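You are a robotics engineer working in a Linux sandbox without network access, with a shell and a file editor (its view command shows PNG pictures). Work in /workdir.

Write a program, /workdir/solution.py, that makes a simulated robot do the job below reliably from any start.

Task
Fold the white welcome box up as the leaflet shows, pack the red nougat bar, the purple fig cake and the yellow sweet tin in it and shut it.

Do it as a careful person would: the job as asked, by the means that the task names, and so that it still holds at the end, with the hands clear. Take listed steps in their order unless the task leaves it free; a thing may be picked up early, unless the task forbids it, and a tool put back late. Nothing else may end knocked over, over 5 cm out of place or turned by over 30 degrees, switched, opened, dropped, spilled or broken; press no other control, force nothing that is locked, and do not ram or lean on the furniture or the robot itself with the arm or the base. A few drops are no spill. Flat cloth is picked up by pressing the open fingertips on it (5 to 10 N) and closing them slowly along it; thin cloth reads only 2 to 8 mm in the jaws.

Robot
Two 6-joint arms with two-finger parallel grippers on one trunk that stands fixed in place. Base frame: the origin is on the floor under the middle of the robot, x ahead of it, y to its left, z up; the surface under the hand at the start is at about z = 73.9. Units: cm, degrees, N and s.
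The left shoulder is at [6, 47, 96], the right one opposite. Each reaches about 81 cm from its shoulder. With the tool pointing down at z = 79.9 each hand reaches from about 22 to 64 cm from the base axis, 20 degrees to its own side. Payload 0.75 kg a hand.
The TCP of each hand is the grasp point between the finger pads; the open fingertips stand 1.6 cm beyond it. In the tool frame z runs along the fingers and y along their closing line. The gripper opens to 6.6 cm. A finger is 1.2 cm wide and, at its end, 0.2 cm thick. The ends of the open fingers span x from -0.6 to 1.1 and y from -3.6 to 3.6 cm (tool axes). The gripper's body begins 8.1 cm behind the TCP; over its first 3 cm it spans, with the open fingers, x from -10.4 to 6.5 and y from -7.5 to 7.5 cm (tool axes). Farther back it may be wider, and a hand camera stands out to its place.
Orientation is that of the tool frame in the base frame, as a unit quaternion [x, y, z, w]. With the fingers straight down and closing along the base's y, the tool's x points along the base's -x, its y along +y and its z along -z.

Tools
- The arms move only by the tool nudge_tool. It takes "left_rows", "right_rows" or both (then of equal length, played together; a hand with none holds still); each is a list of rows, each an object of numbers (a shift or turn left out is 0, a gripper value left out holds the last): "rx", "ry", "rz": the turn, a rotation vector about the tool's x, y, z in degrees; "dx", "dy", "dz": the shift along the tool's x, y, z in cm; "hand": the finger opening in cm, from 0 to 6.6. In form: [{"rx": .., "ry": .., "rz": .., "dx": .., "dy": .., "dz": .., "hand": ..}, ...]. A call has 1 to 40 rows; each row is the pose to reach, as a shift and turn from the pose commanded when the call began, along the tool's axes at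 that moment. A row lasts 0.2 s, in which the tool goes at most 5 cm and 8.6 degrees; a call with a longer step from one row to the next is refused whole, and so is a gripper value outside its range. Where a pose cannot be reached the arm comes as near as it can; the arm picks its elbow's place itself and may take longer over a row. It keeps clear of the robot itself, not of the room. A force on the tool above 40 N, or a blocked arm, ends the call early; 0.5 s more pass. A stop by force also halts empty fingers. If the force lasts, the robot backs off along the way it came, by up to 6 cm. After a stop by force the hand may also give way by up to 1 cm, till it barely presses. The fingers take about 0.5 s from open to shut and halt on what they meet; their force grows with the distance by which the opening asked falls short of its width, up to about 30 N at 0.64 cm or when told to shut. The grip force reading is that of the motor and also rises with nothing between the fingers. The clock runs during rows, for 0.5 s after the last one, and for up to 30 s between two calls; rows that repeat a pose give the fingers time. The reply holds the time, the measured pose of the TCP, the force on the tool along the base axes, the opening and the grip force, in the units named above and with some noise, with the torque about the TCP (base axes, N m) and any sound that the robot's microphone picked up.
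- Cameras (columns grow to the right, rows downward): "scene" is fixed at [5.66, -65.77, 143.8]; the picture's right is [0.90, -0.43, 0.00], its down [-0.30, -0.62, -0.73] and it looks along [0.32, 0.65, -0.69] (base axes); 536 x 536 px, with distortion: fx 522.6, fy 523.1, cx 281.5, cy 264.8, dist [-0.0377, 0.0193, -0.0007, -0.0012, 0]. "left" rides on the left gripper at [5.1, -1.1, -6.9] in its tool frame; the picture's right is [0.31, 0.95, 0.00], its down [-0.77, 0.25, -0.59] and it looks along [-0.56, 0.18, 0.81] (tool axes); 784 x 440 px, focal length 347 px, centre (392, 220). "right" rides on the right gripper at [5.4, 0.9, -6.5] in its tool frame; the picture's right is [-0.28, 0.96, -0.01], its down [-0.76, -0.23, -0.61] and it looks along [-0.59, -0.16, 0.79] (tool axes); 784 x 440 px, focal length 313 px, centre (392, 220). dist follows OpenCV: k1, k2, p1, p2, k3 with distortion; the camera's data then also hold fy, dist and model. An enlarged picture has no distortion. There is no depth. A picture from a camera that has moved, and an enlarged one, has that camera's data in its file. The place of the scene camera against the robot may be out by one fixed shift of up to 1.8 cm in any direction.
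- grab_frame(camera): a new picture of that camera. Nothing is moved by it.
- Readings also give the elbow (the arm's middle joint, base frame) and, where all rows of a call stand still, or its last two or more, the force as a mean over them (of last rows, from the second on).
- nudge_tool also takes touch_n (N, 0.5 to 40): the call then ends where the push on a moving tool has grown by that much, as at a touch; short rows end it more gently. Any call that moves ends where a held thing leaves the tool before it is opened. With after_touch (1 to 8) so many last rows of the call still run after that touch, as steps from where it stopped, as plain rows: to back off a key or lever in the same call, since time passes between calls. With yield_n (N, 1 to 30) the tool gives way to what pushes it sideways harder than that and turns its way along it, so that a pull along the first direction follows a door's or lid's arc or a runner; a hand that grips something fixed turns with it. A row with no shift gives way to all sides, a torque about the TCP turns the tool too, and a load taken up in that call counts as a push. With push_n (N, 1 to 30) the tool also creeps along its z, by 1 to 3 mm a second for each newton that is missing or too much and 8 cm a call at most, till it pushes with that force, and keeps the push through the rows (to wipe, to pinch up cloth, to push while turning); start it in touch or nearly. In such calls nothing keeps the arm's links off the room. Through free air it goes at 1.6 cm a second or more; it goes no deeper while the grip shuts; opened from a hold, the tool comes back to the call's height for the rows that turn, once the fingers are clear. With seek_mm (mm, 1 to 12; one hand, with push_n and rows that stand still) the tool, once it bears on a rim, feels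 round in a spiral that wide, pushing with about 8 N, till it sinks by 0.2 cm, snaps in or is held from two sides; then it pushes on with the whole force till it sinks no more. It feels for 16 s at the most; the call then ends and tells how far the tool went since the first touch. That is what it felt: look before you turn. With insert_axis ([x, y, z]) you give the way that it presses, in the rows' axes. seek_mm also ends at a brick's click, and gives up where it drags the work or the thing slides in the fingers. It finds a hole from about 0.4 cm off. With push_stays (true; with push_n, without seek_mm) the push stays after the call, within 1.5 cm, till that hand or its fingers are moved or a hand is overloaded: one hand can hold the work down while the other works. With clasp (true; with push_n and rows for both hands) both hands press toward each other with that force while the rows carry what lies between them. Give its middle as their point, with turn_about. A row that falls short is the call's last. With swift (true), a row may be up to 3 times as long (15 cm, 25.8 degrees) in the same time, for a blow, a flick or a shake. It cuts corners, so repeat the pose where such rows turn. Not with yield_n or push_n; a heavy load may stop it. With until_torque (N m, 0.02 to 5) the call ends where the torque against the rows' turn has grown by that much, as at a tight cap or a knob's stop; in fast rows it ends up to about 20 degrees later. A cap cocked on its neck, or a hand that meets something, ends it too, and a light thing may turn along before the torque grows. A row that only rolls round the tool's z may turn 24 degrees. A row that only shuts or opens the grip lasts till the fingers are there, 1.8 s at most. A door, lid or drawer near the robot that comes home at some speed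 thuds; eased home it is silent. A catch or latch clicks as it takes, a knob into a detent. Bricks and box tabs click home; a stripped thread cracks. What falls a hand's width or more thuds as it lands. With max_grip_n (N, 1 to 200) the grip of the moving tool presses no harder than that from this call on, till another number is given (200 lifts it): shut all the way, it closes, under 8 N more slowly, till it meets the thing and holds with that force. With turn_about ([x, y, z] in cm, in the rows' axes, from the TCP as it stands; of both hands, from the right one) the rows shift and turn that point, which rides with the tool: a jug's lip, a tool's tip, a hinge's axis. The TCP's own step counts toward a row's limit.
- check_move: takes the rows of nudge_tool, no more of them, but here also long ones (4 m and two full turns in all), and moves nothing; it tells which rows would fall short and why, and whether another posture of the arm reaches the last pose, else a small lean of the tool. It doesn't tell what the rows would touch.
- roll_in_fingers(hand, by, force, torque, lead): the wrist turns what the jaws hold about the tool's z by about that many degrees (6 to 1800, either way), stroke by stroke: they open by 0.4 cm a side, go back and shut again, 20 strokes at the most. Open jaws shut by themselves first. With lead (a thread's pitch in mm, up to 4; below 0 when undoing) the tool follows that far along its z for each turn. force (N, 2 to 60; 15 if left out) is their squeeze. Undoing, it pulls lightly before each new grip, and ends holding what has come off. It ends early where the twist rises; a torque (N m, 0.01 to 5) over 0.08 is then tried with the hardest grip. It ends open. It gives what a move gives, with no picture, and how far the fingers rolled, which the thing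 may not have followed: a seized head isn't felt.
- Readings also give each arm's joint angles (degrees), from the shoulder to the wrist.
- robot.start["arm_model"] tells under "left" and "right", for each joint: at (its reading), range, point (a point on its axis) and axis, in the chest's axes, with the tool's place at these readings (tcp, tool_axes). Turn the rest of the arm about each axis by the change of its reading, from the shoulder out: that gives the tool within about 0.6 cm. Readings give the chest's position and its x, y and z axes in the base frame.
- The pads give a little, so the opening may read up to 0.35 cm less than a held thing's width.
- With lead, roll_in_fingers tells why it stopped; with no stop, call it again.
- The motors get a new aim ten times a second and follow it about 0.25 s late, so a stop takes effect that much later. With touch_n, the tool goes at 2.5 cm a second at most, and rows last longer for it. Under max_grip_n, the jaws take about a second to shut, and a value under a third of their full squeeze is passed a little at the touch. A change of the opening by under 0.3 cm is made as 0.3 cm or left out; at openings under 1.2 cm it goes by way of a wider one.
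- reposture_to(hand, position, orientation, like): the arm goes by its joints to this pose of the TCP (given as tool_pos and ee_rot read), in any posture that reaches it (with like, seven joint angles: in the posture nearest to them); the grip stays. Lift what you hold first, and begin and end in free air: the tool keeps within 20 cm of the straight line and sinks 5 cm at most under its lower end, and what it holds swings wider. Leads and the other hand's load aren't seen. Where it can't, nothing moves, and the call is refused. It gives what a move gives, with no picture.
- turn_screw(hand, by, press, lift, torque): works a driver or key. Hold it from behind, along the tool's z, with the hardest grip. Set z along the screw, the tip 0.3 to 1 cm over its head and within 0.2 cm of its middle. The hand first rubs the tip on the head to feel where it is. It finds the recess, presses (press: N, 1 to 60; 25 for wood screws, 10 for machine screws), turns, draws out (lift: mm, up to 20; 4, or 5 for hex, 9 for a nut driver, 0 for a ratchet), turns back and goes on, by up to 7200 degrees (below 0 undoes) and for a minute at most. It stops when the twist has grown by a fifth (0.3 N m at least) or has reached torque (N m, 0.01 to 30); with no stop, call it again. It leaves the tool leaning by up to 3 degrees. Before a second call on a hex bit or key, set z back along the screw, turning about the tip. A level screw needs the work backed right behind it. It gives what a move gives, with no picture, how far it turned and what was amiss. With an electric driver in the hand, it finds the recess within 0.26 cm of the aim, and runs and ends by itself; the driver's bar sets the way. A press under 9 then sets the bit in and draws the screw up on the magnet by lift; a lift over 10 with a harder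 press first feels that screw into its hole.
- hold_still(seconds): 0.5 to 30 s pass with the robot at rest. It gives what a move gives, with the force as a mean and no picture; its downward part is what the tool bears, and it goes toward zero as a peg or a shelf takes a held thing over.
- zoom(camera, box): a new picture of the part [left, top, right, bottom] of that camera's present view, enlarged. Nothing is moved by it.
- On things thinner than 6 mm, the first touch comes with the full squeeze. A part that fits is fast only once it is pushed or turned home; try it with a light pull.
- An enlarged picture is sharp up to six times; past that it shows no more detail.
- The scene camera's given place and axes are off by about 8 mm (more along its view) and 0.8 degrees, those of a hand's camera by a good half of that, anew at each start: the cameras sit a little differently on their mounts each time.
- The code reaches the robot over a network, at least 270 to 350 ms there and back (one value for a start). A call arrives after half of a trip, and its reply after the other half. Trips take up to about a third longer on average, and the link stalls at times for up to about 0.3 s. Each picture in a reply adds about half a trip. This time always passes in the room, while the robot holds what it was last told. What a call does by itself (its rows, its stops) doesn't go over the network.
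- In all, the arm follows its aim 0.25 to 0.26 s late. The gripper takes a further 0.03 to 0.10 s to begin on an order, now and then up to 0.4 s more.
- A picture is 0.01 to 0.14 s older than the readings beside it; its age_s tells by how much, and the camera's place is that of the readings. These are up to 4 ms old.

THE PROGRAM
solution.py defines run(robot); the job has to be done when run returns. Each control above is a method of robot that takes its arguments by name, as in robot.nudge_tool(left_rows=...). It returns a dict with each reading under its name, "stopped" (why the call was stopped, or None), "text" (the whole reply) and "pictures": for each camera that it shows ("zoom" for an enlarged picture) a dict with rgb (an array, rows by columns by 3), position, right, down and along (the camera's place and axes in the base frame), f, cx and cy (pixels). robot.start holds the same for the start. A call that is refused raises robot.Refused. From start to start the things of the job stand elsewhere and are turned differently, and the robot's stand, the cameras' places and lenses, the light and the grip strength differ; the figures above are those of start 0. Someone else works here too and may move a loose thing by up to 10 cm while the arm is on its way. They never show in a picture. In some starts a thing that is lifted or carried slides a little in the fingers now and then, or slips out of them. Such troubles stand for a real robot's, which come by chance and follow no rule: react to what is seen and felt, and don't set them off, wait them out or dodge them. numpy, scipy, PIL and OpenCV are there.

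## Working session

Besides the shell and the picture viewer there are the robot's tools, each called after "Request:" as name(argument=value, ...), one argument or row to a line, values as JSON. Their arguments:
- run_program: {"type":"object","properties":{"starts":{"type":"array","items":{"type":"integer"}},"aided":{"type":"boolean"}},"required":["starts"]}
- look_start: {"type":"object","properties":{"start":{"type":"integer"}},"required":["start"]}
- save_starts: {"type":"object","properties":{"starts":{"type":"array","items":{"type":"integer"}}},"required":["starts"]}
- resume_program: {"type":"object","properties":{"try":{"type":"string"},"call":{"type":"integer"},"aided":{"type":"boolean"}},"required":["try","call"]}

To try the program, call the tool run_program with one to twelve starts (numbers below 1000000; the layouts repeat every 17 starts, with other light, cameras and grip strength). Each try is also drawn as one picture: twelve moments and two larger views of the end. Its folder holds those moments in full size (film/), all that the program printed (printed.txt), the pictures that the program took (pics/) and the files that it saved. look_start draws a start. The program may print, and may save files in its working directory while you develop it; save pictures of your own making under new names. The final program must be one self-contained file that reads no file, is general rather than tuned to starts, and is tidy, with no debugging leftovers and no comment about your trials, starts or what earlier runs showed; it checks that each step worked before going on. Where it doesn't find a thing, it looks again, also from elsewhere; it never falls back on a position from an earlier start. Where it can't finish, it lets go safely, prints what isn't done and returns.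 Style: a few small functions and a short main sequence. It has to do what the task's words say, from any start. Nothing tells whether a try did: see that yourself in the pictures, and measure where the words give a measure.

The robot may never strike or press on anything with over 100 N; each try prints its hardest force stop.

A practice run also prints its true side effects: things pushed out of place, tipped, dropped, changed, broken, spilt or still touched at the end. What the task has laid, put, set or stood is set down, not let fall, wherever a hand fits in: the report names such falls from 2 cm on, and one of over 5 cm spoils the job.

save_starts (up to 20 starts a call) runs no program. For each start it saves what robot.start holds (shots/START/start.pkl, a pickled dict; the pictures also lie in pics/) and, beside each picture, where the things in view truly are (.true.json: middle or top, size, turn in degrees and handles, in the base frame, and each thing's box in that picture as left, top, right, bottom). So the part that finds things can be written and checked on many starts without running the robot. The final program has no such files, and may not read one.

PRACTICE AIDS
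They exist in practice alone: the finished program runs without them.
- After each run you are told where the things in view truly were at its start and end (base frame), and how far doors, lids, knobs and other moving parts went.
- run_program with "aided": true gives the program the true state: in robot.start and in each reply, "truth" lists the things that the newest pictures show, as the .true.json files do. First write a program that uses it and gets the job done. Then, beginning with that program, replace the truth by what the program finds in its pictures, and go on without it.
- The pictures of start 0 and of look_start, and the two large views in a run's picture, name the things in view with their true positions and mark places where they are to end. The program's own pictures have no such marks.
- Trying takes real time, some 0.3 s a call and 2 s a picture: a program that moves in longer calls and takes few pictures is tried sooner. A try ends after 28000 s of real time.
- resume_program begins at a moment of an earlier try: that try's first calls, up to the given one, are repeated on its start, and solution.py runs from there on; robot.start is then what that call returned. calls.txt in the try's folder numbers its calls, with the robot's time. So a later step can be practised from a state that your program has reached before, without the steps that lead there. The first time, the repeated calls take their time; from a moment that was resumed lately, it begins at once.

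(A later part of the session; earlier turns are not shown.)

```bash
cd /workdir && cat src/d_see.py src/e_track.py
```

```text
# ---------------------------------------------------------------- seeing

def camera_pose(picture):
    U, _, V = np.linalg.svd(np.c_[picture['right'], picture['down'], picture['along']])
    return pose(U @ V, picture['position'])


def sample(image, pixels):
    return cv2.remap(image, np.float32(pixels - 0.5), None, cv2.INTER_LINEAR, borderMode=cv2.BORDER_REPLICATE)


class View:
    """A picture with the pose of its camera."""

    def __init__(self, picture, T):
        self.T, self.f, self.centre = T, picture['f'], np.array([picture['cx'], picture['cy']])
        self.rgb = cv2.GaussianBlur(np.float32(picture['rgb']), (0, 0), 0.7)
        self.size = np.array(self.rgb.shape[1::-1])
        r, g, b = np.moveaxis(np.log(self.rgb + 25), 2, 0)
        self.green = g - (r + b) / 2
        self.tint = np.dstack([r - b, self.green])
        self.white = (r + b) / 2 - np.clip(self.green, -0.15, 0.3)
        black = np.uint8((self.rgb.max(2) < 60) & (abs(self.green + 0.03) < 0.12))
        self.robot = cv2.dilate(cv2.morphologyEx(black, cv2.MORPH_OPEN, np.ones((15, 15))), np.ones((7, 7))) > 0

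    def project(self, points, T=None):
        d = apply(inv(self.T if T is None else T), points)
        return self.centre + self.f * d[..., :2] / np.maximum(d[..., 2:], 1e-3)

    def on_plane(self, pixels, z):
        rays = np.c_[(pixels - self.centre) / self.f, np.ones(len(pixels))] @ self.T[:3, :3].T
        return self.T[:3, 3] + rays * ((z - self.T[2, 3]) / np.minimum(rays[:, 2:], -0.05))

    def shows(self, pixels):
        """Whether pixels lie in the picture and off the robot's own black parts."""
        inside = (abs(pixels - self.size / 2) < self.size / 2 - 3).all(-1)
        u, v = np.moveaxis(np.where(inside[..., None], pixels, 0).astype(int), -1, 0)
        return inside & ~self.robot[v, u]

    def edge_pixels(self, frames, which, T=None):
        """Where edge points lie in the picture, and their outward normals there."""
        at, along, out = (self.project(edge_points(frames, which, 0.05 * d), T)
                          for d in (0, EDGE_TANGENT[which], EDGE_NORMAL[which]))
        normal = (along - at)[:, ::-1] * [1, -1]
        normal /= norm(normal, axis=1)[:, None] + 1e-9
        return at, normal * np.sign(np.sum(normal * (out - at), 1))[:, None]

    def find_edges(self, pixels, normals, reach):
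        """How far along each normal the white ends, and how clearly."""
        s = np.arange(-1.5 * reach - 1.5, 1.5 * reach + 1.6, 0.5)
        profile = sample(self.white, pixels[:, None] + normals[:, None] * s[:, None])
        drop, s = (profile[:, :-4] - profile[:, 4:]) / 2, s[3:-3]
        before, here, after = drop[:, :-2], drop[:, 1:-1], drop[:, 2:]
        peak = (here > before) & (here >= after)
        best = np.arange(len(pixels)), (np.minimum(here, 0.12) * peak * np.exp(-0.5 * (s / reach) ** 2)).argmax(1)
        fine = np.clip((before - after)[best] / ((before - 2 * here + after)[best] - 1e-9), -1, 1) / 4
        return s[best[1]] + fine, np.clip((here[best] - 0.025) / 0.04, 0, 1) * peak[best]

    def edge_maps(self, blur):
        """For 16 directions, how near each pixel is to an edge where the white ends in that direction."""
        smooth = cv2.GaussianBlur(self.white, (0, 0), 0.8)
        gx, gy = cv2.Sobel(smooth, -1, 1, 0) / 8, cv2.Sobel(smooth, -1, 0, 1) / 8
        slope = np.hypot(gx, gy) + 1e-6
        strength = np.clip((slope - 0.015) / 0.04, 0, 1) * ~self.robot
        maps = [np.float32(strength * (gx * cos(a) + gy * sin(a) < -0.9 * slope)) for a in np.arange(16) * 22.5]
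        return np.array([cv2.GaussianBlur(cv2.dilate(m, np.ones((2 * blur - 1,) * 2)), (0, 0), blur) for m in maps])

    def edge_match(self, maps, pixels, normals):
        shown = self.shows(pixels)
        u, v = np.moveaxis(np.where(shown[..., None], pixels, 0).astype(int), -1, 0)
        return maps[np.round(atan2(normals[..., 1], normals[..., 0]) / 22.5).astype(int) % 16, v, u] * shown, shown


def fit_edges(views, model, x, spread, reaches=(12, 9, 7, 5, 4, 3, 2, 1.5, 1.5)):
    """Fit model(x) = (panel frames, camera poses) to the cut edges in the views, x being 0 +- spread beforehand.

    Returns x, its information matrix and the share of the edges in sight that fit."""
    prior = np.diag(1 / np.asarray(spread, float) ** 2)
    for reach in reaches:
        frames, cameras = model(x)
        nudged = [model(x + 0.01 * d) for d in np.eye(len(x))]
        J, found = [np.zeros((0, len(x)))], [np.zeros((2, 0))]
        for i, view in enumerate(views):
            which = edges_in_sight(frames, cameras[i][:3, 3])
            which = which[view.shows(view.project(edge_points(frames, which), cameras[i]))]
            if len(which):
                at, normal = view.edge_pixels(frames, which, cameras[i])
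                J.append(np.transpose([np.sum((view.project(edge_points(F, which), C[i]) - at) * normal, 1) / 0.01
                                       for F, C in nudged]))
                found.append(view.find_edges(at, normal, reach))
        J, (miss, clear) = np.vstack(J), np.hstack(found)
        step = np.zeros(len(x))
        for _ in range(5):
            weight = clear / (1 + ((miss - J @ step) * 2.5 / reach) ** 2) ** 2 / (reach / 2) ** 2
            information = J.T @ (J * weight[:, None])
            step = np.linalg.solve(information + prior, J.T @ (weight * miss) - prior @ x)
        x = x + step
    return x, information, np.sum((clear > 0.5) & (abs(miss - J @ step) < 1.3)) / max(len(miss), 200)


def find_blank(view, z):
    """Rough pose of the flat blank: its shape is matched to what is white, with green table around it."""
    grid = np.stack([*np.mgrid[-30:110:0.5, -85:75:0.5], np.full((280, 320), z)], -1)
    pixels = view.project(grid)
    known = view.shows(pixels) & (grid[..., 0] > 17) & (norm(grid[..., :2] - view.T[:2, 3], axis=2) < 60)
    lit = known & (sample(view.rgb.max(2), pixels) > 80)
    green = np.uint8(np.clip(500 * sample(view.green, pixels) + 100, 0, 255))
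    split = cv2.threshold(green[lit], 0, 255, cv2.THRESH_OTSU)[0]
    card = np.float32(lit * np.where(green > split, -1, 1))
    best = (-np.inf,)
    for turn in range(-180, 180, 3):
        shape = np.zeros((161, 161), np.float32)
        for panel in PANELS.values():
            corners = (np.array(panel[3]) @ rot(z=turn)[:2, :2].T)[:, ::-1] * 2 + 80
            cv2.fillPoly(shape, [np.int32(np.round(corners * 8))], 1, shift=3)
        shape = 3 * shape - 2 * cv2.dilate(shape, np.ones((11, 11)))
        _, score, _, (j, i) = cv2.minMaxLoc(cv2.matchTemplate(card, shape, cv2.TM_CCORR))
        best = max(best, (score, turn, i + 80, j + 80))
    return pose(rot(z=best[1]), grid[best[2:]])


def camera_over_blank(view, box):
    """The camera's pose in the flat blank's frame, its information matrix and the share of edge that fits."""
    flat, guess = panel_frames({}), inv(box) @ view.T
    which = edges_in_sight(flat, guess[:3, 3])[::2]
    at, normals = view.edge_pixels(flat, which, guess)
    near = (abs(at - view.size / 2) < view.size / 2 + 40).all(1)
    turns = np.mgrid[-6:6:17j, -6:6:17j, -6:6:7j].reshape(3, -1).T
    rays = apply(inv(guess), EDGE_POINT[which[near]]) @ Rotation.from_rotvec(np.radians(turns)).as_matrix()
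    score = view.edge_match(view.edge_maps(3), view.centre + view.f * rays[..., :2] / rays[..., 2:], normals[near])[0]
    x, information, share = fit_edges([view], lambda x: (flat, [guess @ twist(x)]),
                                      np.r_[turns[score.sum(1).argmax()], 0, 0, 0], [8, 8, 8, 4, 4, 4])
    return guess @ twist(x), information, share


def find_fingertips(view, brightest, arm):
    """The middle of the open fingertips in the tool frame, from what stays dark in all of a hand's views."""
    corners, found = np.array([[0.55, side * (OPEN / 2 + 0.05), 0] for side in (-1, 1)]), []
    for corner in corners + TIP:
        at, across = view.project([corner, corner + [0, 1, 0]], arm.mount)
        low = np.maximum(at.astype(int) - 70, 0)
        patch = brightest[low[1]:low[1] + 140, low[0]:low[0] + 140]
        dark = np.uint8(patch < np.mean(np.percentile(patch, [3, 80])))
        _, labels, stats, _ = cv2.connectedComponentsWithStats(cv2.morphologyEx(dark, cv2.MORPH_OPEN, np.ones((9, 9))))
        body = cv2.dilate(np.uint8(labels == 1 + stats[1:, 4].argmax()), np.ones((13, 13)))
        pixels, outward = np.argwhere(body & dark)[:, ::-1] + low + 0.5, unit(across - at)[::-1] * [1, -1]
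        found.append(pixels[pixels @ outward > max(pixels @ outward) - 1.5].mean(0) + 0.7 * outward)
    fit = least_squares(lambda tip: (view.project(corners + tip, arm.mount) - found).ravel(), TIP)
    log('tip', arm.name, fit.x - TIP, fit.fun)  # DEV
    return fit.x if abs(fit.fun).max() < 3 and norm(fit.x - TIP) < 3 else None


def family(names):
    """Indices of some panels and of all that hang on them."""
    names = set(names)
    for name, panel in PANELS.items():
        if panel[0] in names:
            names.add(name)
    return [NAMES.index(name) for name in names]


def search_place(box, views, loose, shift, turn, blur):
    """The pose near the believed one at which the panels that are not loose match the views best."""
    frames = box.T @ panel_frames(box.folds)
    shifts = np.c_[np.mgrid[-shift:shift:31j, -shift:shift:31j].reshape(2, -1).T, np.zeros(31 * 31)]
    turns = [box.T @ pose(rot(z=a)) @ inv(box.T) for a in np.linspace(-turn, turn, 25)]
    score = np.zeros((len(turns), len(shifts)))
    for view in views:
        which, maps = edges_in_sight(frames, view.T[:3, 3])[::2], view.edge_maps(blur)
        which = which[~np.isin(EDGE_PANEL[which], family(loose))]
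        points, normals = edge_points(frames, which), view.edge_pixels(frames, which)[1]
        for i, T in enumerate(turns):
            score[i] += view.edge_match(maps, view.project(apply(T, points) + shifts[:, None]), normals)[0].sum(1)
    i, j = np.unravel_index(score.argmax(), score.shape)
    return shifted(turns[i] @ box.T, shifts[j])


def likeliest(box, views, choices):
    """Of some sets of crease angles, the one at which the box matches the views best."""
    maps = [view.edge_maps(3) for view in views]

    def score(folds):
        frames, total = box.T @ panel_frames({**box.folds, **folds}), 0
        for view, edge_maps in zip(views, maps):
            match, shown = view.edge_match(edge_maps, *view.edge_pixels(frames, edges_in_sight(frames, view.T[:3, 3])))
            total += match.sum() - 0.2 * shown.sum()
        return total

    return max(choices, key=score)


def fit_box(box, views, loose):
    """Fit the box's pose and creases closely; returns the share of its edges that fits."""
    start, folds, n = box.T, np.array(list(box.folds.values())), len(box.folds)

    def state(x):
        return start @ pose(rot(z=x[2]), [x[0], x[1], 0]), dict(zip(box.folds, folds + x[3:3 + n]))

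    def model(x):
        T, angles = state(x)
        return T @ panel_frames(angles), [view.T @ twist(e) for view, e in zip(views, x[3 + n:].reshape(-1, 6))]

    spread = [1, 1, 3] + [10 if name in loose else 0.5 if box.folds[name] > 2 else 0.03 for name in box.folds]
    spread += [0.15, 0.15, 0.15, 0.1, 0.1, 0.1] * len(views)
    x, _, share = fit_edges(views, model, np.zeros(len(spread)), spread, (7, 5, 4, 3, 2, 1.5, 1.5))
    box.T, box.folds = state(x)
    return share


def track(box, views, loose):
    """Bring the box up to date; loose gives the range of each crease that may have changed.  True if it fits."""
    before = box.T, dict(box.folds)
    for far in (False, True):
        if far:
            box.T = search_place(box, views, loose, 13, 40, 6)
        box.T = search_place(box, views, loose, 3.5, 12, 3)
        for name, (low, high) in loose.items():
            box.folds.update(likeliest(box, views, [{name: a} for a in range(low, high + 1, 3)]))
        share = fit_box(box, views, loose)
        seen(box, share, loose)  # DEV
        if share > 0.45:
            return True
        box.T, box.folds = before[0], dict(before[1])
    return False


def hulls_in(mask):
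    """The convex hulls of the larger blobs in a mask, largest first."""
    mask = cv2.morphologyEx(cv2.medianBlur(np.uint8(mask), 3), cv2.MORPH_CLOSE, np.ones((7, 7)))
    hulls = [cv2.convexHull(c)[:, 0] for c in cv2.findContours(mask, cv2.RETR_EXTERNAL, cv2.CHAIN_APPROX_SIMPLE)[0]]
    return sorted((h for h in hulls if cv2.contourArea(h) > 300), key=cv2.contourArea, reverse=True)


def coloured_blobs(view, bounds):
    """Outlines of what has some colour, each drawn where it gives way to the colour around it."""
    seeds = cv2.inRange(view.tint, *bounds) > 0
    for hull in hulls_in(seeds)[:3]:
        away = cv2.distanceTransform(cv2.fillConvexPoly(np.ones(seeds.shape, np.uint8), hull, 0), cv2.DIST_L2, 3)
        own, ground = (np.median(view.tint[k], 0) for k in (seeds & (away == 0), (abs(away - 12) < 3) & ~view.robot))
        yield from hulls_in((away < 9) & ((view.tint - ground) @ (own - ground) > 0.3 * norm(own - ground) ** 2))[:1]


def find_sweet(view, sweet, z, share=0.6):
    """The pose of a sweet that lies at about some height, fitted to its outline; None unless it shows well."""
    def outline(x):
        pixels = view.project(apply(pose(rot(z=x[3]), x[:3]), sweet.corners))
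        pixels = pixels[cv2.convexHull(np.float32(pixels), returnPoints=False)[:, 0]]
        return pixels, np.roll(pixels, -1, 0) - pixels

    def misfit(x, rim):
        corners, sides = outline(x)
        normals = sides[:, ::-1] * [1, -1] / norm(sides, axis=1)[:, None]
        return np.r_[np.sum((rim[:, None] - corners) * normals, 2).max(1), (x[2] - z) * 25]

    for hull in coloured_blobs(view, sweet.colour):
        rim = np.concatenate([np.linspace(a, b, round(norm(b - a) / 2), False) for a, b in zip(hull, np.roll(hull, -1, 0))])
        rim = rim[view.shows(rim)] + 0.5
        middle, (a, b), turn = cv2.minAreaRect(np.float32(view.on_plane(hull, z + 1.5)[:, :2]))
        fit = least_squares(misfit, [*middle, z, turn + 90 * (b > a)], loss='soft_l1', args=(rim,))
        miss = np.percentile(abs(fit.fun), 85) * norm(fit.x[:3] - view.T[:3, 3]) / view.f
        shown = 2 * len(rim) / norm(outline(fit.x)[1], axis=1).sum()
        log('~  sweet', sweet.name, fit.x - [0, 0, z, 0], round(miss, 2), round(shown, 2))  # DEV
        if miss < 0.35 and shown > share and abs(fit.x[2] - z) < 1:
            return pose(rot(z=fit.x[3]), fit.x[:3])
    return None


def bare_table(views, z):
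    """Points on the left half of the table's plane, and how far bare table extends round each."""
    grid = np.stack([*np.mgrid[15:70:0.5, 0:65:0.5], np.full((110, 130), z)], -1)
    middle, bare = norm(grid[..., :2] - [42, 25], axis=2) < 13, np.zeros(grid.shape[:2], bool)
    for view in views:
        pixels = view.project(grid)
        shown = view.shows(pixels)
        colour = sample(cv2.blur(view.tint, (3, 3)), pixels)
        if (shown & middle).any():
            bare |= shown & (abs(colour - np.median(colour[shown & middle], 0)) < [0.15, 0.045]).all(2)
    bare = cv2.medianBlur(np.uint8(np.pad(bare[1:-1, 1:-1], 1)), 3)
    return grid, cv2.distanceTransform(bare, cv2.DIST_L2, 5) / 2
```

```bash
cd /workdir && cat src/g_sweets.py src/h_main.py my/dev.py my/st.sh my/res.sh
```

```text
# ---------------------------------------------------------------- the sweets

class Sweet:
    """A thing to pack: its size, the bounds of its warmth and greenness, and its place in the box."""

    def __init__(self, name, length, width, colour, berth):
        self.name, self.length, self.width, self.colour = name, length, width, colour
        self.berth = pose(rot(z=berth[2]), [*berth[:2], HALF])
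        self.turns = range(0, 360, 15 if length == width else 180)
        ring = [(cos(a), sin(a)) for a in self.turns] if length == width else list(product((-1, 1), (-1, 1)))
        self.corners = np.array([(x * length / 2, y * width / 2, z) for x, y in ring for z in (0, 1.95)])

    def distance(self, A, B):
        """How far the sweet's outline at one pose is from that at another."""
        return norm((apply(A, self.corners)[:, None] - apply(B, self.corners))[..., :2], axis=2).min(1).max()


SWEETS = [Sweet('red nougat bar', 11, 3.8, ((0.5, -3), (3, -0.1)), (0, -3.6, 0)),
          Sweet('purple fig cake', 7, 4.8, ((-3, -3), (0.45, -0.2)), (-2.9, 2.6, 90)),
          Sweet('yellow sweet tin', 5.4, 5.4, ((0.6, 0.15), (3, 3)), (3.3, 2.3, 0))]
LOOKOUTS = [((30, 38, 36), (37, 38)), ((30, 15, 36), (35, 12)), ((41, 21, 34), (55, 16)), ((42, 38, 36), (50, 38)),
            ((28, 26, 36), (30, 26)), ((26, 8, 28), (30, -2)), ((38, 14, 28), (50, 0))]
HAND_CORNERS = [(x, side * y, z) for x, y, z in ((-2.4, 7.5, -9), (1.4, 7.5, -9), (-2.4, 7.5, -11.3), (1.4, 7.5, -11.3),
                                                 (-11, 3.2, -11), (6.5, 2.3, -7.5), (6.5, 2.3, -11.5)) for side in (-1, 1)]
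TRUNK_FRONT, WORK_ZONE = 18.3, 25               # the least x for a low hand; the y up to which folding needs the table


def view_from(rig, hand, eye, target, z):
    """A picture taken from a point above the table toward one on it."""
    arm = rig.arms[hand]
    camera = pose(aim(np.subtract([*target, 0], eye), [-1, 0, 0]) @ rot(z=90), eye + z * UP)
    rig.travel(hand, [camera @ inv(arm.mount) @ pose(p=arm.tip)], OPEN, z + 9)
    return rig.view(hand)


def look_for(rig, sweets, z, lookouts, at_least=1):
    """Look from one place after another until the sweets are found; returns their poses and the views."""
    found, views = {}, []
    for eye, target in lookouts:
        views.append(view_from(rig, 'left', eye, target, z))
        for sweet in sweets:
            T = find_sweet(views[-1], sweet, z)
            if T is not None:
                found[sweet] = shifted(T, (z - T[2, 3]) * UP)
        if len(found) == len(sweets) and len(views) >= at_least:
            return found, views
    raise Failed('the ' + ' and the '.join(s.name for s in sweets if s not in found) + ' cannot be found')


def plan_grip(arm, sweet, at, goals):
    """The most upright poses of the hand in which to take a sweet and to set it down at one of some goals."""
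    def workable(poses):
        poses = [T for T in poses if apply(T, HAND_CORNERS)[:, 0].min() > TRUNK_FRONT]
        return [(T, q) for T in poses for q, room in [arm.posture_for([shifted(T, 8 * UP), T])] if room > 8]

    ways = product((0, 12, -12, 24, -24, 35, -35), (0, 10, -10), (0, 12, -12, 24, -24))
    for lean, tilt, skew in sorted(ways, key=lambda angles: np.abs(angles) @ [1, 3, 1.5]):
        R = aim(-UP, [1, 0, 0]) @ rot(y=lean) @ rot(x=tilt)
        grip = pose(R, UP + R[:, 2] / R[2, 2] * (0.55 * abs(sin(lean)) + 2.8 * abs(sin(tilt)) - 0.55))
        takes = workable([at @ pose(rot(z=turn + skew)) @ grip for turn in sweet.turns])
        puts = takes and workable([goal @ pose(rot(z=turn)) @ grip for goal in goals for turn in (0, 180)])
        if puts:
            log('~grip', sweet.name, lean, tilt, skew)  # DEV
            take, put = min(product(takes, puts), key=lambda pair: norm(pair[0][1] - pair[1][1]))
            return take[0], put[0]
    raise Failed(f'the {sweet.name} is out of reach')


def move_sweet(rig, sweet, at, goals):
    """Take a sweet gently to one of some poses, unless it has moved, is missed or slips out."""
    arm, height = rig.arms['left'], at[2, 3] + 8
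    take, put = plan_grip(arm, sweet, at, goals)
    rig.travel('left', [shifted(take, 5.5 * UP), take], OPEN, height)
    now = find_sweet(rig.view('left'), sweet, at[2, 3], 0.4)
    log('take', sweet.name, at[:2, 3], now is not None and (now - at)[:3, 3], '->', put[:2, 3])  # DEV
    if now is None or sweet.distance(now, at) > 2.2:
        return
    take = shifted(take, np.clip((now - at)[:3, 3], [-3, -3, -0.25], [3, 3, 0.4]))
    rig.move(speed=1, left=take)
    rig.move(rest=8, options={'max_grip_n': 4.5}, left=Key(take, 0))
    log('gripped', arm.width, rig.reply['left_grip_force'], (arm.tip_pose() - take)[:3, 3])  # DEV
    rig.carrying = True
    for T in (shifted(put, 0.1 * UP), take):    # if the way is barred, it goes back to where it was
        with suppress(Stopped):
            if abs(arm.width - sweet.width) < 0.7:
                rig.travel('left', [shifted(T, 2 * UP), T], 0, height)
                rig.move(speed=0.6, left=T)
            break
    rig.carrying, arm.grip, T = False, arm.width, arm.tip_pose()
    rig.move(options={'max_grip_n': 200}, left=[Key(T, arm.width + 0.9)] * 3 + [shifted(T, 6 * UP)])


def clear_table(rig, z):
    """Set those sweets aside that lie where the box is to be folded."""
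    for _ in range(10):
        found, views = look_for(rig, SWEETS, z, LOOKOUTS, 3)
        in_the_way = [s for s in SWEETS if apply(found[s], s.corners)[:, 1].min() < WORK_ZONE - 1 or found[s][0, 3] < 26]
        if not in_the_way:
            return
        sweet, (grid, room) = in_the_way[0], bare_table(views, z)
        room = np.minimum(np.minimum(room, grid[..., 1] - WORK_ZONE), sweet.length / 3 + 3.3)
        merit = (room - 0.02 * norm(grid[..., :2] - [33, 30], axis=2)) * (abs(grid[..., 0] - 41) < 13)
        spot = grid[np.unravel_index(merit.argmax(), merit.shape)]
        try:
            move_sweet(rig, sweet, found[sweet], [pose(rot(z=turn), spot) for turn in range(0, 180, 30)])
        except Stopped:
            let_go(rig)
    raise Failed('the sweets cannot be set aside')


def pack_sweet(rig, box, sweet):
    lookouts, z = [((box.T[0, 3] - 4, box.T[1, 3] + 7, 24), box.T[:2, 3] + [4, 0])] + LOOKOUTS, box.level(-HALF)
    at = look_for(rig, [sweet], z, lookouts[1:] + lookouts[:1])[0][sweet]

    def stroke():
        look(rig, box, ['left'])
        move_sweet(rig, sweet, at, [box.T @ sweet.berth])

    def packed():
        nonlocal at
        at = look_for(rig, [sweet], z, lookouts)[0][sweet]
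        log('packed', sweet.name, round(sweet.distance(at, box.T @ sweet.berth), 2))  # DEV
        return sweet.distance(at, box.T @ sweet.berth) < 1.3

    repeat(rig, stroke, packed, 5, f'the {sweet.name} is not in its place in the box')


def pack(rig, box):
    for sweet in SWEETS:
        pack_sweet(rig, box, sweet)


# ---------------------------------------------------------------- getting ready

class Survey:
    """Calibrates the arms on the flat blank and finds where that lies, from all views taken so far."""
    SPREAD = np.array([0.7, 0.6, 0.6, 2, 2, 3, 0.5, 0.5, 0.5, 0.4, 0.4, 1, 0.9, 0.9, 0.9])
    POSES = [(90, 30, 18), (135, 10, 14), (45, 10, 14), (180, 20, 14),              # camera's bearing, lean, height
             (225, 25, 10), (270, 0, 14), (270, 40, 9), (315, 30, 10), (0, 0, 16), (180, 35, 10), (90, 15, 10)]

    def __init__(self, rig):
        self.rig, self.z, self.places, self.views = rig, 74., [], []
        self.brightest = dict.fromkeys(HANDS, 0)

    @property
    def blank(self):
        x, y, turn = self.places[-1]
        return pose(rot(z=turn), [x, y, self.z])

    def moved_to(self, T):
        self.places.append(np.array([*T[:2, 3], atan2(T[1, 0], T[0, 0])]))

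    def add(self, arm, view):
        """Take a view in; if the blank does not show where it was, it is sought anywhere."""
        self.brightest[arm.name] = np.maximum(self.brightest[arm.name], view.rgb.mean(2))
        camera, information, share = camera_over_blank(view, self.blank) if self.places else (None, None, 0)
        if share < 0.6:
            camera, information, share = camera_over_blank(view, find_blank(view, self.z))
        if share < 0.6:
            log('~survey miss', arm.name, share)  # DEV
            return False
        slack = 7 if sum(v[0] is arm for v in self.views) < 2 else 2.5
        if not self.places or norm(apply(view.T @ inv(camera) - self.blank, [[0, 8, 0], [0, -8, 0]]), axis=1).max() > slack:
            log('new place', (view.T @ inv(camera))[:3, 3])  # DEV
            self.moved_to(view.T @ inv(camera))
        log('~survey', arm.name, round(share, 2), rotvec(inv(self.blank @ camera) @ view.T), (self.blank @ camera - view.T)[:3, 3])  # DEV
        noise = 2 * inv(information + 1e-3 * np.eye(6)) + np.diag([0.12] * 3 + [0.05] * 3) ** 2
        self.views.append((arm, arm.q, len(self.places) - 1, camera, np.linalg.cholesky(inv(noise)).T))
        self.solve()
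        return True

    def solve(self):
        def misfit(x):
            errors, places = dict(zip(HANDS, x[:30].reshape(2, 15))), x[31:].reshape(-1, 3)
            out = [x[:30] / np.tile(self.SPREAD, 2), [x[30] - 74], (places - self.places).ravel() / 20]
            for arm, q, place, camera, weight in self.views:
                blank = pose(rot(z=places[place, 2]), [*places[place, :2], x[30]])
                D = inv(blank @ camera) @ arm.true_tool(q, errors[arm.name]) @ arm.mount
                r = weight @ np.r_[rotvec(D), D[:3, 3]]
                out.append(r / (1 + r @ r / 30) ** 0.25)
            return np.concatenate(out)

        left, right = self.rig.arms.values()
        x = least_squares(misfit, np.r_[left.errors, right.errors, self.z, np.ravel(self.places)], method='lm', ftol=1e-4).x
        left.errors, right.errors, self.z, self.places = x[:15], x[15:30], x[30], list(x[31:].reshape(-1, 3))

    def tour(self, hand, wanted):
        """Look at the blank from several sides with one hand, find its fingertips and take it out of the way."""
        arm, side, good = self.rig.arms[hand], OWN_SIDE[hand], 0
        for bearing, lean, height in self.POSES * 2:
            x, y, z = self.blank[:3, 3]
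            toward = np.array([cos(bearing), side * sin(bearing), 0])
            R = aim(0.2 * toward + [0.1, -side * sin(lean) / cos(lean), -1], toward)
            along, eye = R @ arm.mount[:3, 2], R @ (arm.mount[:3, 3] - TIP)
            target = [np.clip(x, 33, 36), side * max(side * y + 2, -5), z]
            T = pose(R, (target - eye + 0.8 * along * (height + eye[2]) / along[2]) * [1, 1, 0] + (z + height) * UP)
            if arm.reaches(T):
                self.rig.travel(hand, [T], OPEN, z + 12)
                view = self.rig.view(hand)
                good += self.add(arm, view)
                tip = find_fingertips(view, self.brightest[hand], arm) if good >= wanted else None
                if tip is not None:
                    arm.tip = tip
                    return stand_by(self.rig, hand)
        raise Failed(f'the {hand} hand cannot be calibrated')


def stand_by(rig, hand):
    rig.travel(hand, [pose(aim(-UP, [-1, OWN_SIDE[hand], 0]), [32, 36 * OWN_SIDE[hand], 96])], OPEN, 90)


def get_ready(rig):
    """Find the blank, clear the table round it, slide it to the middle and calibrate both arms on it."""
    survey = Survey(rig)
    stand_by(rig, 'left')
    lookouts = [((33, -20, 42), (38, -18)), ((30, -35, 36), (36, -28)), ((28, -12, 32), (34, -5))]
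    if not any(survey.add(rig.arms['right'], view_from(rig, 'right', *lookout, survey.z)) for lookout in lookouts):
        raise Failed('the flat box cannot be found')
    for hand in ('right', 'left'):
        survey.tour(hand, 4)
    clear_table(rig, survey.z - HALF)
    stand_by(rig, 'left')
    box = Box(survey.blank)
    look(rig, box, ['right'])
    feel_card(rig, box, 'right')
    place(rig, box, 34, -10)
    survey.moved_to(box.T)
    for hand in ('right', 'left'):
        survey.tour(hand, 9)
    box.T = survey.blank
    residuals(survey)  # DEV
    feel_card(rig, box, 'left')
    stand_by(rig, 'left')
    feel_card(rig, box, 'right')
    return box


# ---------------------------------------------------------------- the job

STEPS = [('fold the sides up', fold_sides), ('fold the ears in', fold_ears), ('roll the front wall over', fold_front),
         ('fold the wings and the flap in', crease_lid), ('raise the back wall and the lid', raise_lid),
         ('pack the sweets', pack), ('shut the lid', shut_lid)]


def run(robot):
    rig, to_do = Rig(robot), list(STEPS)
    try:
        box = get_ready(rig)
        while to_do:
            to_do[0][1](rig, box)
            to_do.pop(0)
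    except (Failed, robot.Refused) as why:
        let_go(rig)
        print(f'Stopped, as {why}. Not done:', ', '.join(name for name, _ in to_do))
    else:
        print('The box is folded, packed and shut.')
# ---- development harness
import sys, pickle, base64, time, zlib, traceback
np.set_printoptions(precision=2,suppress=True,linewidth=220)
TRUE_NAMES={'front wall':'front','wall top':'top','inner wall':'inner','back wall':'back','lid':'lid','lid flap':'flap','left side':'side+','right side':'side-','left front ear':'front ear+','right front ear':'front ear-','left back ear':'back ear+','right back ear':'back ear-','left lid wing':'wing+','right lid wing':'wing-'}
def log(*a):
    with open('log.txt','a') as f: print(*a,file=f)
class Spy:
    def __init__(s,robot,n=0): s._r=robot; s.n=n; s.start=robot.start; s.Refused=robot.Refused; s.truth=robot.start.get('truth'); s.scene=robot.start.get('pictures',{}).get('scene'); s.t=0
    def __getattr__(s,k):
        def f(**kw):
            r=getattr(s._r,k)(**kw); s.n+=1; s.truth=r.get('truth',s.truth); s.t=r.get('time',s.t)
            for l in r['text'].split('\n'):
                if any(w in l for w in ('sound','heard','click','thud','stopped')): log('   !!',s.n,l[:200])
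            return r
        return f
def truth(quiet=False):
    if not SPY.truth: return {}
    t={x['name'][18:]:x for x in SPY.truth if x['name'].startswith('white')}; b=t.get('',{})
    f={TRUE_NAMES[n]:x['now'] for n,x in t.items() if n in TRUE_NAMES}
    if not quiet: log('   TRUTH #%d %.0fs'%(SPY.n,SPY.t),b.get('centre'),wrap(b.get('yaw',180)-180),b.get('tilt'),' '.join('%s=%.0f'%(n.replace(' ear','E'),f[n]) for n in NAMES if abs(f.get(n,0))>0.9))
    return f
def show(rig,B=np.eye(4),hands=HANDS):
    for h in hands:
        a=rig.arms[h]; T=inv(B)@a.tip_pose(); log('  ',h[0],'tip',T[:3,3],'err',(T-inv(B)@a.tip_pose(a.goal))[:3,3],'F',rig.reply[h+'_contact_force'],'w',a.width,'q',np.round(a.q).astype(int))
def zoom(p,half=16):
    c=SPY.scene; d=np.asarray(p)-c['position']; z=d@c['along']
    u=c['cx']+c['f']*(d@c['right'])/z; v=c['cy']+c['f']*(d@c['down'])/z; k=c['f']*half/z
    return SPY.zoom(camera='scene',box=[int(max(0,u-k)),int(max(0,v-k)),int(min(536,u+k)),int(min(536,v+k))])
class _P(pickle.Pickler):
    def persistent_id(s,o):
        if o is SPY: return 'SPY'
        if isinstance(o,type) and globals().get(o.__name__) is o and o.__module__==Rig.__module__: return o.__name__
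class _U(pickle.Unpickler):
    def persistent_load(s,k): return globals()[k]
def checkpoint(name,state):
    with open(f'ck_{name}.pkl','wb') as f: _P(f).dump((SPY.n,{k:v for k,v in SPY.scene.items() if k!='rgb'},state))
    log('CHECKPOINT',name,'call',SPY.n,'time',SPY.t)
def restore():
    import io
    SPY.n,SPY.scene,state=_U(io.BytesIO(zlib.decompress(base64.b64decode(CK)))).load(); return state
def run(robot):
    global SPY
    SPY=Spy(robot)
    try: main(SPY)
    except Exception: log(traceback.format_exc()[-900:])
def keep(hand,picture,T):
    with open('views.txt','a') as f: print(SPY.n,hand,picture['f'],*picture['position'],*T[:3].ravel(),file=f)
DRY=False; PEEK=True; THINGS={}
def things():
    return {x['name']:x for x in SPY.truth or []}
def peek(rig,hand,*names):
    if DRY or not SPY.truth or not PEEK: return ''
    rig.view(hand); t=truth(1)
    return ' '.join('%s=%.0f'%(n.replace(' ear','E'),t[n]) for n in names if n in t)
def seen(box,share,loose):
    t=truth(1); b=things().get('white welcome box')
    log('  see #%d %.2f'%(SPY.n,share),box.T[:2,3],'%.1f'%rotvec(box.T)[2],'err %s'%np.round(box.T[:2,3]-b['centre'][:2],1) if b else '',
        ' '.join('%s=%.0f%s'%(n.replace(' ear','E'),box.folds[n],'/%.0f'%t[n] if n in t and abs(t[n]-box.folds[n])>2 else '') for n in box.folds if n in loose or abs(t.get(n,box.folds[n])-box.folds[n])>6))
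def residuals(sv):
    for h,arm in sv.rig.arms.items():
        r=[]
        for a,q,place,camera,_ in sv.views:
            if a is arm and place==len(sv.places)-1:
                A=sv.blank@camera@inv(arm.mount)@pose(p=arm.tip); B=arm.tip_pose(q); r.append([*(A-B)[:3,3],norm(rotvec(inv(A)@B))])
        if r: log('resid',h,len(r),np.sqrt(np.mean(np.square(r),0)),arm.errors[:6])
def stages(robot,first,last):
    if first==0: rig=Rig(robot); box=get_ready(rig); checkpoint(0,(rig,box)); first=1
    else: rig,box=restore()
    for i in range(first,last+1):
        STEPS[i-1][1](rig,box); checkpoint(i,(rig,box))
#!/bin/bash
# st.sh FIRST LAST [RUNDIR] : dev build running stages FIRST..LAST (resume from RUNDIR's checkpoint)
cd /workdir; printf "def main(robot):\n    stages(robot,$1,$2)\n$EXTRA\n" > my/es.py
if [ $1 = 0 ]; then python3 my/build.py my/es.py; else python3 my/build.py my/es.py runs/$3/ck_$(($1-1)).pkl; grep "CHECKPOINT $(($1-1))" runs/$3/log.txt; fi
#!/bin/bash
# res.sh [cols] [width]: log and montage of the last run
cd /workdir; d=$(my/last.sh); cut -c1-220 $d/log.txt
python3 - "$d" ${1:-4} ${2:-460} <<'PY'
import sys,glob
from PIL import Image, ImageDraw
d,cols,w=sys.argv[1],int(sys.argv[2]),int(sys.argv[3]); h=int(w*440/784)
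fs=[f for f in sorted(glob.glob(d+'/pics/*.png')) if '/000_' not in f][-int(__import__("os").environ.get("N",16)):]
ims=[]
for f in fs:
    i=Image.open(f).convert('RGB')
    if i.size[0]<1.4*i.size[1]: k=int(i.size[0]*440/784); t=(i.size[1]-k)//2; i=i.crop((0,t,i.size[0],t+k))
    i=i.resize((w,h),Image.LANCZOS); ImageDraw.Draw(i).text((3,3),f.split('/')[-1],fill=(255,0,0)); ims.append(i)
if ims:
    W=Image.new('RGB',(w*min(cols,len(ims)),h*((len(ims)+cols-1)//cols)))
    for j,i in enumerate(ims): W.paste(i,(w*(j%cols),h*(j//cols)))
    W.save('my/m.png')
PY
```

```bash
cd /workdir && grep -v '^~' runs/064_start12/log.txt | tail -62 | cut -c1-200; cat my/e3.py | head -80
```

```text
  see #402 0.83 [35.13 -7.13] 0.6 err [ 0.7 -0. ] 
roll front=91 top=22 inner=78 side+=80 side-=90 frontE+=94 frontE-=108
roll front=89 top=30 inner=112 side+=84 side-=90 frontE+=90 frontE-=90 2.49
roll front=90 top=60 inner=119 side+=88 side-=90 frontE+=90 frontE-=90 0.84
  see #424 0.63 [35.47 -7.04] 0.5 err [ 1.  -0.1] front=77/52 top=-0/32 inner=-0/69
front [56, 25, 75, 77, 77, 90, 91] 0
   !! 431 stopped in row 23 (left hand): the force on the tool passed its limit at 40 N (the readings are from after the stop); the commanded pose is now the measured one
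   !! STOPPED 
    roll_front(rig, box)
    ~~~~~~~~~~^^^^^^^^^^
  File "solution.py", line 1004, in roll_front
    rig.move(speed=1, left=up)
    ~~~~~~~~^^^^^^^^^ Stopped('stopped in row 23 (left hand): the force on the tool passed its limit at 40 N (th
  see #442 0.65 [35.91 -7.32] -0.9 err [ 0.9 -0.2] front=48 top=25/32
front [56, 25, 75, 77, 77, 90, 91] 0
roll front=57 top=36 inner=85 side+=90 side-=90 frontE+=130 frontE-=114
   !! 451 stopped in row 3 (left hand): the force on the tool passed its limit at 40 N (the readings are from after the stop); the commanded pose is now the measured one
   !! STOPPED 
    roll_front(rig, box)
    ~~~~~~~~~~^^^^^^^^^^
  File "solution.py", line 1006, in roll_front
    rig.move(speed=1, left=down)
    ~~~~~~~~^^^^^^^ Stopped('stopped in row 3 (left hand): the force on the tool passed its limit at 40 N (the
  see #462 0.65 [36.47 -7.79] -2.0 err [ 0.9 -0.2] front=45 top=25/32
front [56, 25, 75, 77, 77, 90, 91] 0
  see #468 0.82 [35.08 -6.72] -0.5 err [ 0.9 -0.1] front=56/45 top=25/32
   !! 475 stopped in row 23 (left hand): the force on the tool passed its limit at 40 N (the readings are from after the stop); the commanded pose is now the measured one
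   !! STOPPED 
    roll_front(rig, box)
    ~~~~~~~~~~^^^^^^^^^^
  File "solution.py", line 1004, in roll_front
    rig.move(speed=1, left=up)
    ~~~~~~~~^^^^^^^^^ Stopped('stopped in row 23 (left hand): the force on the tool passed its limit at 40 N (th
  see #486 0.68 [35.54 -7.34] -2.5 err [ 0.9 -0.2] front=55/41 top=25/32
front [56, 25, 75, 77, 77, 89, 91] 0
roll front=34 top=39 inner=90 side+=78 side-=91 frontE+=97 frontE-=100
roll front=17 top=32 inner=69 side+=78 side-=90 frontE+=90 frontE-=89 1.46
roll front=17 top=32 inner=69 side+=78 side-=90 frontE+=90 frontE-=89 0.42
  see #508 0.72 [35.46 -6.79] -1.6 err [ 1.  -0.1] front=20/17 top=25/32
front [20, 25, 75, 77, 77, 89, 91] 0
  see #514 0.75 [ 34.98 -10.51] -0.8 err [ 0.9 -0.1] top=25/32
  see #526 0.73 [ 34.85 -10.36] -0.6 err [ 1.  -0.1] front=20 top=25/32
front [20, 25, 75, 77, 77, 88, 91] 0
  see #538 0.73 [ 34.61 -10.27] -0.7 err [ 0.9 -0.1] front=20 top=25/32
front [20, 25, 75, 77, 77, 88, 91] 0
Traceback (most recent call last):
  File "solution.py", line 1449, in run
    try: main(SPY)
         ~~~~^^^^^
  File "solution.py", line 1477, in main
    stages(robot,0,7)
    ~~~~~~^^^^^^^^^^^
  File "solution.py", line 1475, in stages
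    STEPS[i-1][1](rig,box); checkpoint(i,(rig,box))
    ~~~~~~~~~~~~~^^^^^^^^^
  File "solution.py", line 1048, in fold_front
    repeat(rig, stroke, locked, 8, 'the front wall does not lock')
    ~~~~~~^^^^^^^^^^^^^^^^^^^^^^^^^^^^^^^^^^^^^^^^^^^^^^^^^^^^^^^^
  File "solution.py", line 774, in repeat
    raise Failed(what)
<run_path>.Failed: the front wall does not lock

def closing(rig,box):
    L=rig.arms['left']
    rig.travel('right',[shifted(across_hinge(box,25).T,[0,-6,0])]+[across_hinge(box,a).T for a in (25,60,100,140,175)],0,box.level(8))
    rig.move(right=[across_hinge(box,a) for a in range(25,136,10)]); st(rig,box,pics=['left'])
    T=shifted(L.tip_pose(),-0.7*box.T[:3,0]); rig.move(left=[Key(T,4,speed=.4),T@pose(p=[0,0,-6]),box.T@pose(T[:3,:3],[-8,13,9]),Key(shifted(on_flap(box,64,40).T,[0,2.5,0]),OPEN)]); st(rig,box,pics=['left'])
    rig.move(speed=.5,right=[across_hinge(box,a) for a in (145,154)]); st(rig,box,pics=['left'])
    rig.move(speed=.5,left=[on_flap(box,64,f,F) for f,F in ((45,0),(65,0),(85,1.5),(105,3))],right=[across_hinge(box,154,F) for F in (0,0,1,2)]); st(rig,box,pics=['left']); show(rig,box.T)
    rig.move(speed=.5,left=[on_flap(box,l,105,3) for l in (71,78)],right=[across_hinge(box,90+l,2) for l in (71,78)]); st(rig,box,pics=['left']); show(rig,box.T)
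    rig.move(speed=.5,right=across_hinge(box,174,2)); st(rig,box,pics=['left'])
    rig.move(speed=.5,left=shifted(on_flap(box,78,105).T,[0,3,2]),right=across_hinge(box,174)); st(rig,box,pics=['left'])
    T=box.T@pose(aim([0,-1,-1],UP),[0,6.3,5.65])
    rig.move(speed=.5,left=[shifted(T,3*UP),T,Key(T,push=-10*UP)],right=[across_hinge(box,a) for a in (174,178,178)]); st(rig,box,pics=['left'])
    rig.move(speed=.5,left=[T,shifted(T,[0,5,5])],right=[shifted(across_hinge(box,178).T,[0,-2,2])]); st(rig,box,pics=['left'])
    for h in HANDS: withdraw(rig,box,h)
    if not DRY: SPY.hold_still(seconds=20)
    st(rig,box,pics=['left'])
def main(robot):
    rig,sv,box=restore(); GAUGE[0]=np.array([-.54,0,0])
    grip = pose(aim([0.25, 0, -1], [-1, 0, 0]), [0, -0.5, 1.9])
    goal=[box.T]; L=rig.arms['left']; z=box.T[2,3]
    def held(tip,w=0): return Key(goal[0] @ pose(rot(x=-tip), [0, 8.8, -HALF]) @ grip, w, -4 * UP*(w==0))
    for name,x,along,length,facing,tops in (('wing+',33,-23,4.43,-1,(140,175)),('wing-',40.5,-23,4.43,1,(140,175)),('flap',36,0,4.27,-1,(115,))):
        goal[0]=box.T=pose(p=[x,-5,z]); rig.move(speed=1,left=held(0))
        sense(rig,box)
        prise(rig,box,name,along,length,facing,16,held=held)
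        sense(rig,box,{name:38})
        for top in tops:
            overfold(rig,box,name,along,length,facing,top,45 if top<150 else 33)
            sense(rig,box,{name:top/2}); log(name,box.folds[name])
        withdraw(rig,box,'right')
    goal[0]=box.T=pose(p=[37,0,z]); rig.move(speed=1,left=held(0))
    T=L.target; rig.move(left=[Key(T,3)]*3+[shifted(T,6*UP)])
    sense(rig,box)
    T=take_side(rig,box,'left',-1,-1,.65,.9)
    rig.travel('right',[behind_lid(box,4,-35).T]+[behind_lid(box,a).T for a in (5,60,120,180)],OPEN,box.level(8))
    P=box.T@pose(p=[8.3,0,0]); lifted=P@pose(rot(y=20))@inv(P)@T
    rig.move(speed=1,left=lifted)
    rig.move(speed=1,right=[behind_lid(box,4,-29),behind_lid(box,16)],left=[lifted,Key(shifted(T,-.4*UP),0,-15*UP)])
    rig.move(right=[behind_lid(box,a) for a in range(25,116,10)]); st(rig,box,pics=['left'])
    rig.move(right=[behind_lid(box,a) for a in range(105,24,-10)]+[behind_lid(box,25,-35)])
    leave_side(rig,box,'left',-1)
    sense(rig,box,{'back':35})
    for (x,y,yaw,w),(X,Y,A) in (((32.1,43.4,89,4.8),(-2.9,2.6,90)),((33.5,26.5,180,5.4),(3.3,2.3,180))):
        S=pose(aim(-UP,[cos(yaw),sin(yaw),0]),[x-.54,y,z+.3]); G=box.T@pose(aim(-UP,[cos(A),sin(A),0]),[X,Y,.65])
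        rig.travel('left',[S,G],OPEN,box.level(8))
        rig.move(rest=8,options={'max_grip_n':4.5},left=Key(S,0))
        rig.travel('left',[G],0,box.level(7))
        L.grip=w; rig.move(rest=2,options={'max_grip_n':200},left=[Key(G,w+.6)]*2+[shifted(G,7*UP)])
    withdraw(rig,box,'left'); sense(rig,box)
    T=take_side(rig,box,'left',-1,3,.85,2.9)
    checkpoint('packed',(rig,sv,box))
    closing(rig,box)
```

```bash
cd /workdir && for r in 053 054; do d=$(ls -d runs/${r}_*); echo == $d; awk '/^def main/,0' $d/solution.py | cut -c1-260 | grep -v '^CK' | head -50; cut -c1-200 $d/log.txt; done
```

```text
== runs/053_start11
def main(robot):
    rig,sv,box=restore(); GAUGE[0]=np.array([-.54,0,0])
    roll_front(rig,box)
    for h in HANDS: withdraw(rig,box,h)
    sense(rig,box)
    checkpoint('front',(rig,sv,box))

   TRUTH #250 550s [37.6, -5.0, 73.9] -5.0 0 front=91 top=83 inner=13 side+=90 frontE+=112 backE+=90 side-=90 frontE-=91 backE-=91 wing-=1
   l tip [0.92 6.66 3.6 ] err [-0.08 -0.35  0.09] F [-2.5, 2.2, 10.0] w 5.06 q [-43  40  92 -55  33  -4]
   !! 251 stopped in row 9 (left hand): the held thing left the tool; the commanded pose is now the measured one
   TRUTH #253 557s [37.4, -4.6, 73.9] -3.0 0 front=89 top=90 inner=72 side+=89 frontE+=90 backE+=90 side-=90 frontE-=90 backE-=91 wing-=1
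   l tip [0.84 7.82 2.13] err [-0.16 -0.45  0.12] F [-8.2, 9.0, 1.9] w 1.86 q [-52  51  64  -3  64 -52]
CHECKPOINT rolled call 253 time 556.7
   TRUTH #254 559s [37.5, -4.6, 73.9] -3.0 0 front=89 top=84 inner=80 side+=89 frontE+=90 backE+=90 side-=90 frontE-=90 backE-=91 wing-=1
   l tip [0.88 7.81 2.12] err [-0.12 -0.46  0.41] F [-7.4, 7.5, 10.4] w 1.7 q [-52  51  65  -3  63 -53]
32.2
   TRUTH #255 562s [37.5, -4.6, 73.9] -3.0 0 front=89 top=83 inner=83 side+=89 frontE+=90 backE+=90 side-=90 frontE-=90 backE-=91 wing-=1
   l tip [0.89 7.82 2.12] err [-0.11 -0.45  0.41] F [-4.5, 4.5, 14.9] w 1.65 q [-52  51  65  -3  63 -52]
31.0
   TRUTH #256 565s [37.5, -4.6, 73.9] -3.0 0 front=89 top=81 inner=86 side+=89 frontE+=90 backE+=90 side-=90 frontE-=90 backE-=91 wing-=1
   l tip [0.92 7.83 2.11] err [-0.08 -0.44  0.4 ] F [2.4, -5.0, 22.2] w 1.6 q [-52  51  65  -3  63 -53]
28.9
   TRUTH #257 567s [37.5, -4.6, 73.9] -3.0 0 front=89 top=79 inner=88 side+=88 frontE+=90 backE+=90 side-=90 frontE-=90 backE-=91 wing-=1
   l tip [0.92 7.83 2.11] err [-0.08 -0.44  0.4 ] F [2.5, -4.7, 21.5] w 1.57 q [-52  51  65  -3  63 -53]
28.1
   TRUTH #258 569s [37.4, -4.5, 73.9] -3.0 0 front=88 top=77 inner=78 side+=88 frontE+=89 backE+=90 side-=90 frontE-=90 backE-=91 wing-=1
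   l tip [0.8  7.78 2.29] err [-0.2  -0.49  0.28] F [0.3, -3.0, -5.9] w 2.58 q [-52  50  65  -3  63 -52]
   TRUTH #267 586s [36.0, -3.0, 73.9] -10.0 0 front=51 top=51 inner=50 frontE+=88 backE+=90 wing+=1 frontE-=88 wing-=1
CHECKPOINT front call 267 time 586.2
   TRUTH #267 586s [36.0, -3.0, 73.9] -10.0 0 front=51 top=51 inner=50 frontE+=88 backE+=90 wing+=1 frontE-=88 wing-=1
== runs/054_start11
def main(robot):
    rig,sv,box=restore(); GAUGE[0]=np.array([-.54,0,0])
    def st(): truth(); show(rig, box.T, ['left']); log(rig.reply['left_grip_force'])
    def key(y,z,grip,force=0): return Key(box.T@pose(aim(-UP,[-1,0,0]),[1,y,z]),grip,-force*UP)
    rig.move(speed=.4,left=[key(7.8,2,2.5)]*3+[key(7.8,.8,2.5)]); st()
    rig.move(speed=.4,rest=5,left=key(8.2,.9,.3)); st()
    for f in (8,14,20):
        rig.move(speed=.4,rest=8,left=key(8.2,.7,.5,f)); st()
    rig.move(rest=2, left=[key(8.2,.8,.5), key(8,1,3)]); st()
    leave_side(rig, box, 'right', -1)
    rig.move(left=key(8,8,3))
    for h in HANDS: withdraw(rig,box,h)
    sense(rig,box)
    checkpoint('front',(rig,sv,box))

   TRUTH #254 559s [37.5, -4.6, 73.9] -3.0 0 front=89 top=92 inner=68 side+=89 frontE+=90 backE+=90 side-=90 frontE-=90 backE-=91 wing-=1
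   l tip [1.07 7.5  1.17] err [ 0.07 -0.3   0.37] F [-0.7, -0.6, 6.4] w 2.53 q [-52  52  63  -3  63 -53]
2.1
   TRUTH #255 561s [37.5, -4.7, 73.8] -3.0 0 front=90 top=73 inner=108 side+=88 frontE+=90 backE+=90 side-=90 frontE-=90 backE-=91 wing-=1
   l tip [1.19 8.12 1.25] err [ 0.19 -0.08  0.35] F [9.4, -12.8, -3.1] w 0.86 q [-52  51  65  -3  62 -52]
15.1
   TRUTH #256 564s [37.5, -4.7, 73.9] -3.0 0 front=90 top=73 inner=107 side+=88 frontE+=90 backE+=90 side-=90 frontE-=90 backE-=91 wing-=1
   l tip [1.2  8.13 1.23] err [ 0.2  -0.07  0.53] F [1.4, -1.1, 14.3] w 0.85 q [-52  51  65  -3  62 -52]
19.4
   TRUTH #257 567s [37.5, -4.7, 73.9] -3.0 0 front=90 top=75 inner=106 side+=88 frontE+=90 backE+=90 side-=90 frontE-=90 backE-=91 wing-=1
   l tip [1.2  8.13 1.2 ] err [ 0.2  -0.07  0.5 ] F [3.2, -3.8, 17.9] w 0.85 q [-52  51  65  -3  62 -52]
19.8
   TRUTH #258 569s [37.5, -4.7, 73.9] -3.0 0 front=90 top=79 inner=101 side+=89 frontE+=90 backE+=90 side-=90 frontE-=90 backE-=91 wing-=1
   l tip [1.2  8.14 1.14] err [ 0.2  -0.06  0.44] F [-3.6, 4.9, 22.2] w 0.85 q [-52  51  65  -3  62 -52]
19.4
   TRUTH #259 571s [37.5, -4.7, 73.9] -3.0 0 front=90 top=80 inner=100 side+=89 frontE+=90 backE+=90 side-=90 frontE-=90 backE-=91 wing-=1
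   l tip [1.14 8.09 0.99] err [ 0.14  0.09 -0.01] F [-8.3, 10.8, 2.8] w 3.06 q [-52  52  64  -3  63 -53]
0.0
   TRUTH #269 589s [37.5, -4.7, 73.9] -3.0 0 front=90 top=80 inner=100 frontE+=90 backE+=90 frontE-=90 backE-=91 wing-=1
CHECKPOINT front call 269 time 588.6
   TRUTH #269 589s [37.5, -4.7, 73.9] -3.0 0 front=90 top=80 inner=100 frontE+=90 backE+=90 frontE-=90 backE-=91 wing-=1
```

```bash
cd /workdir && ls runs/064_start12/pics | sed -n '1,400p' | awk -F_ '$1>=395 && $1<=425' | tr '\n' ' '; sed -n '400,425p' runs/064_start12/calls.txt | cut -c1-200; python3 - <<'E'
import json,glob
f=sorted(glob.glob('shots/12/pics/*scene*.true.json'))[0]
for x in json.load(open(f)):
    if any(k in x['name'] for k in ('inner','wall top','front wall','tab')): print(x)
E
```

```text
395_left.json 395_left.png 399_right.json 399_right.png 400_left.json 400_left.png 406_right.json 406_right.png 414_right.json 414_right.png 418_left.json 418_left.png 419_right.json 419_right.png 400 937.8 s nudge_tool
401 941.0 s nudge_tool
402 941.3 s grab_frame
403 946.3 s nudge_tool
404 949.3 s nudge_tool
405 951.9 s nudge_tool
406 954.0 s nudge_tool
407 957.2 s nudge_tool
408 959.9 s nudge_tool
409 966.1 s nudge_tool
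410 966.4 s grab_frame
411 970.6 s nudge_tool
412 971.0 s grab_frame
413 975.7 s nudge_tool
414 979.2 s nudge_tool
415 979.5 s grab_frame
416 982.1 s nudge_tool
417 984.1 s nudge_tool
418 988.1 s nudge_tool
419 989.8 s nudge_tool
420 993.5 s nudge_tool
421 996.6 s nudge_tool
422 998.6 s nudge_tool
423 999.0 s grab_frame
424 999.4 s grab_frame
425 1005.2 s nudge_toolTraceback (most recent call last):
  File "<stdin>", line 4, in <module>
  File "<stdin>", line 4, in <genexpr>
TypeError: string indices must be integers, not 'str'
```

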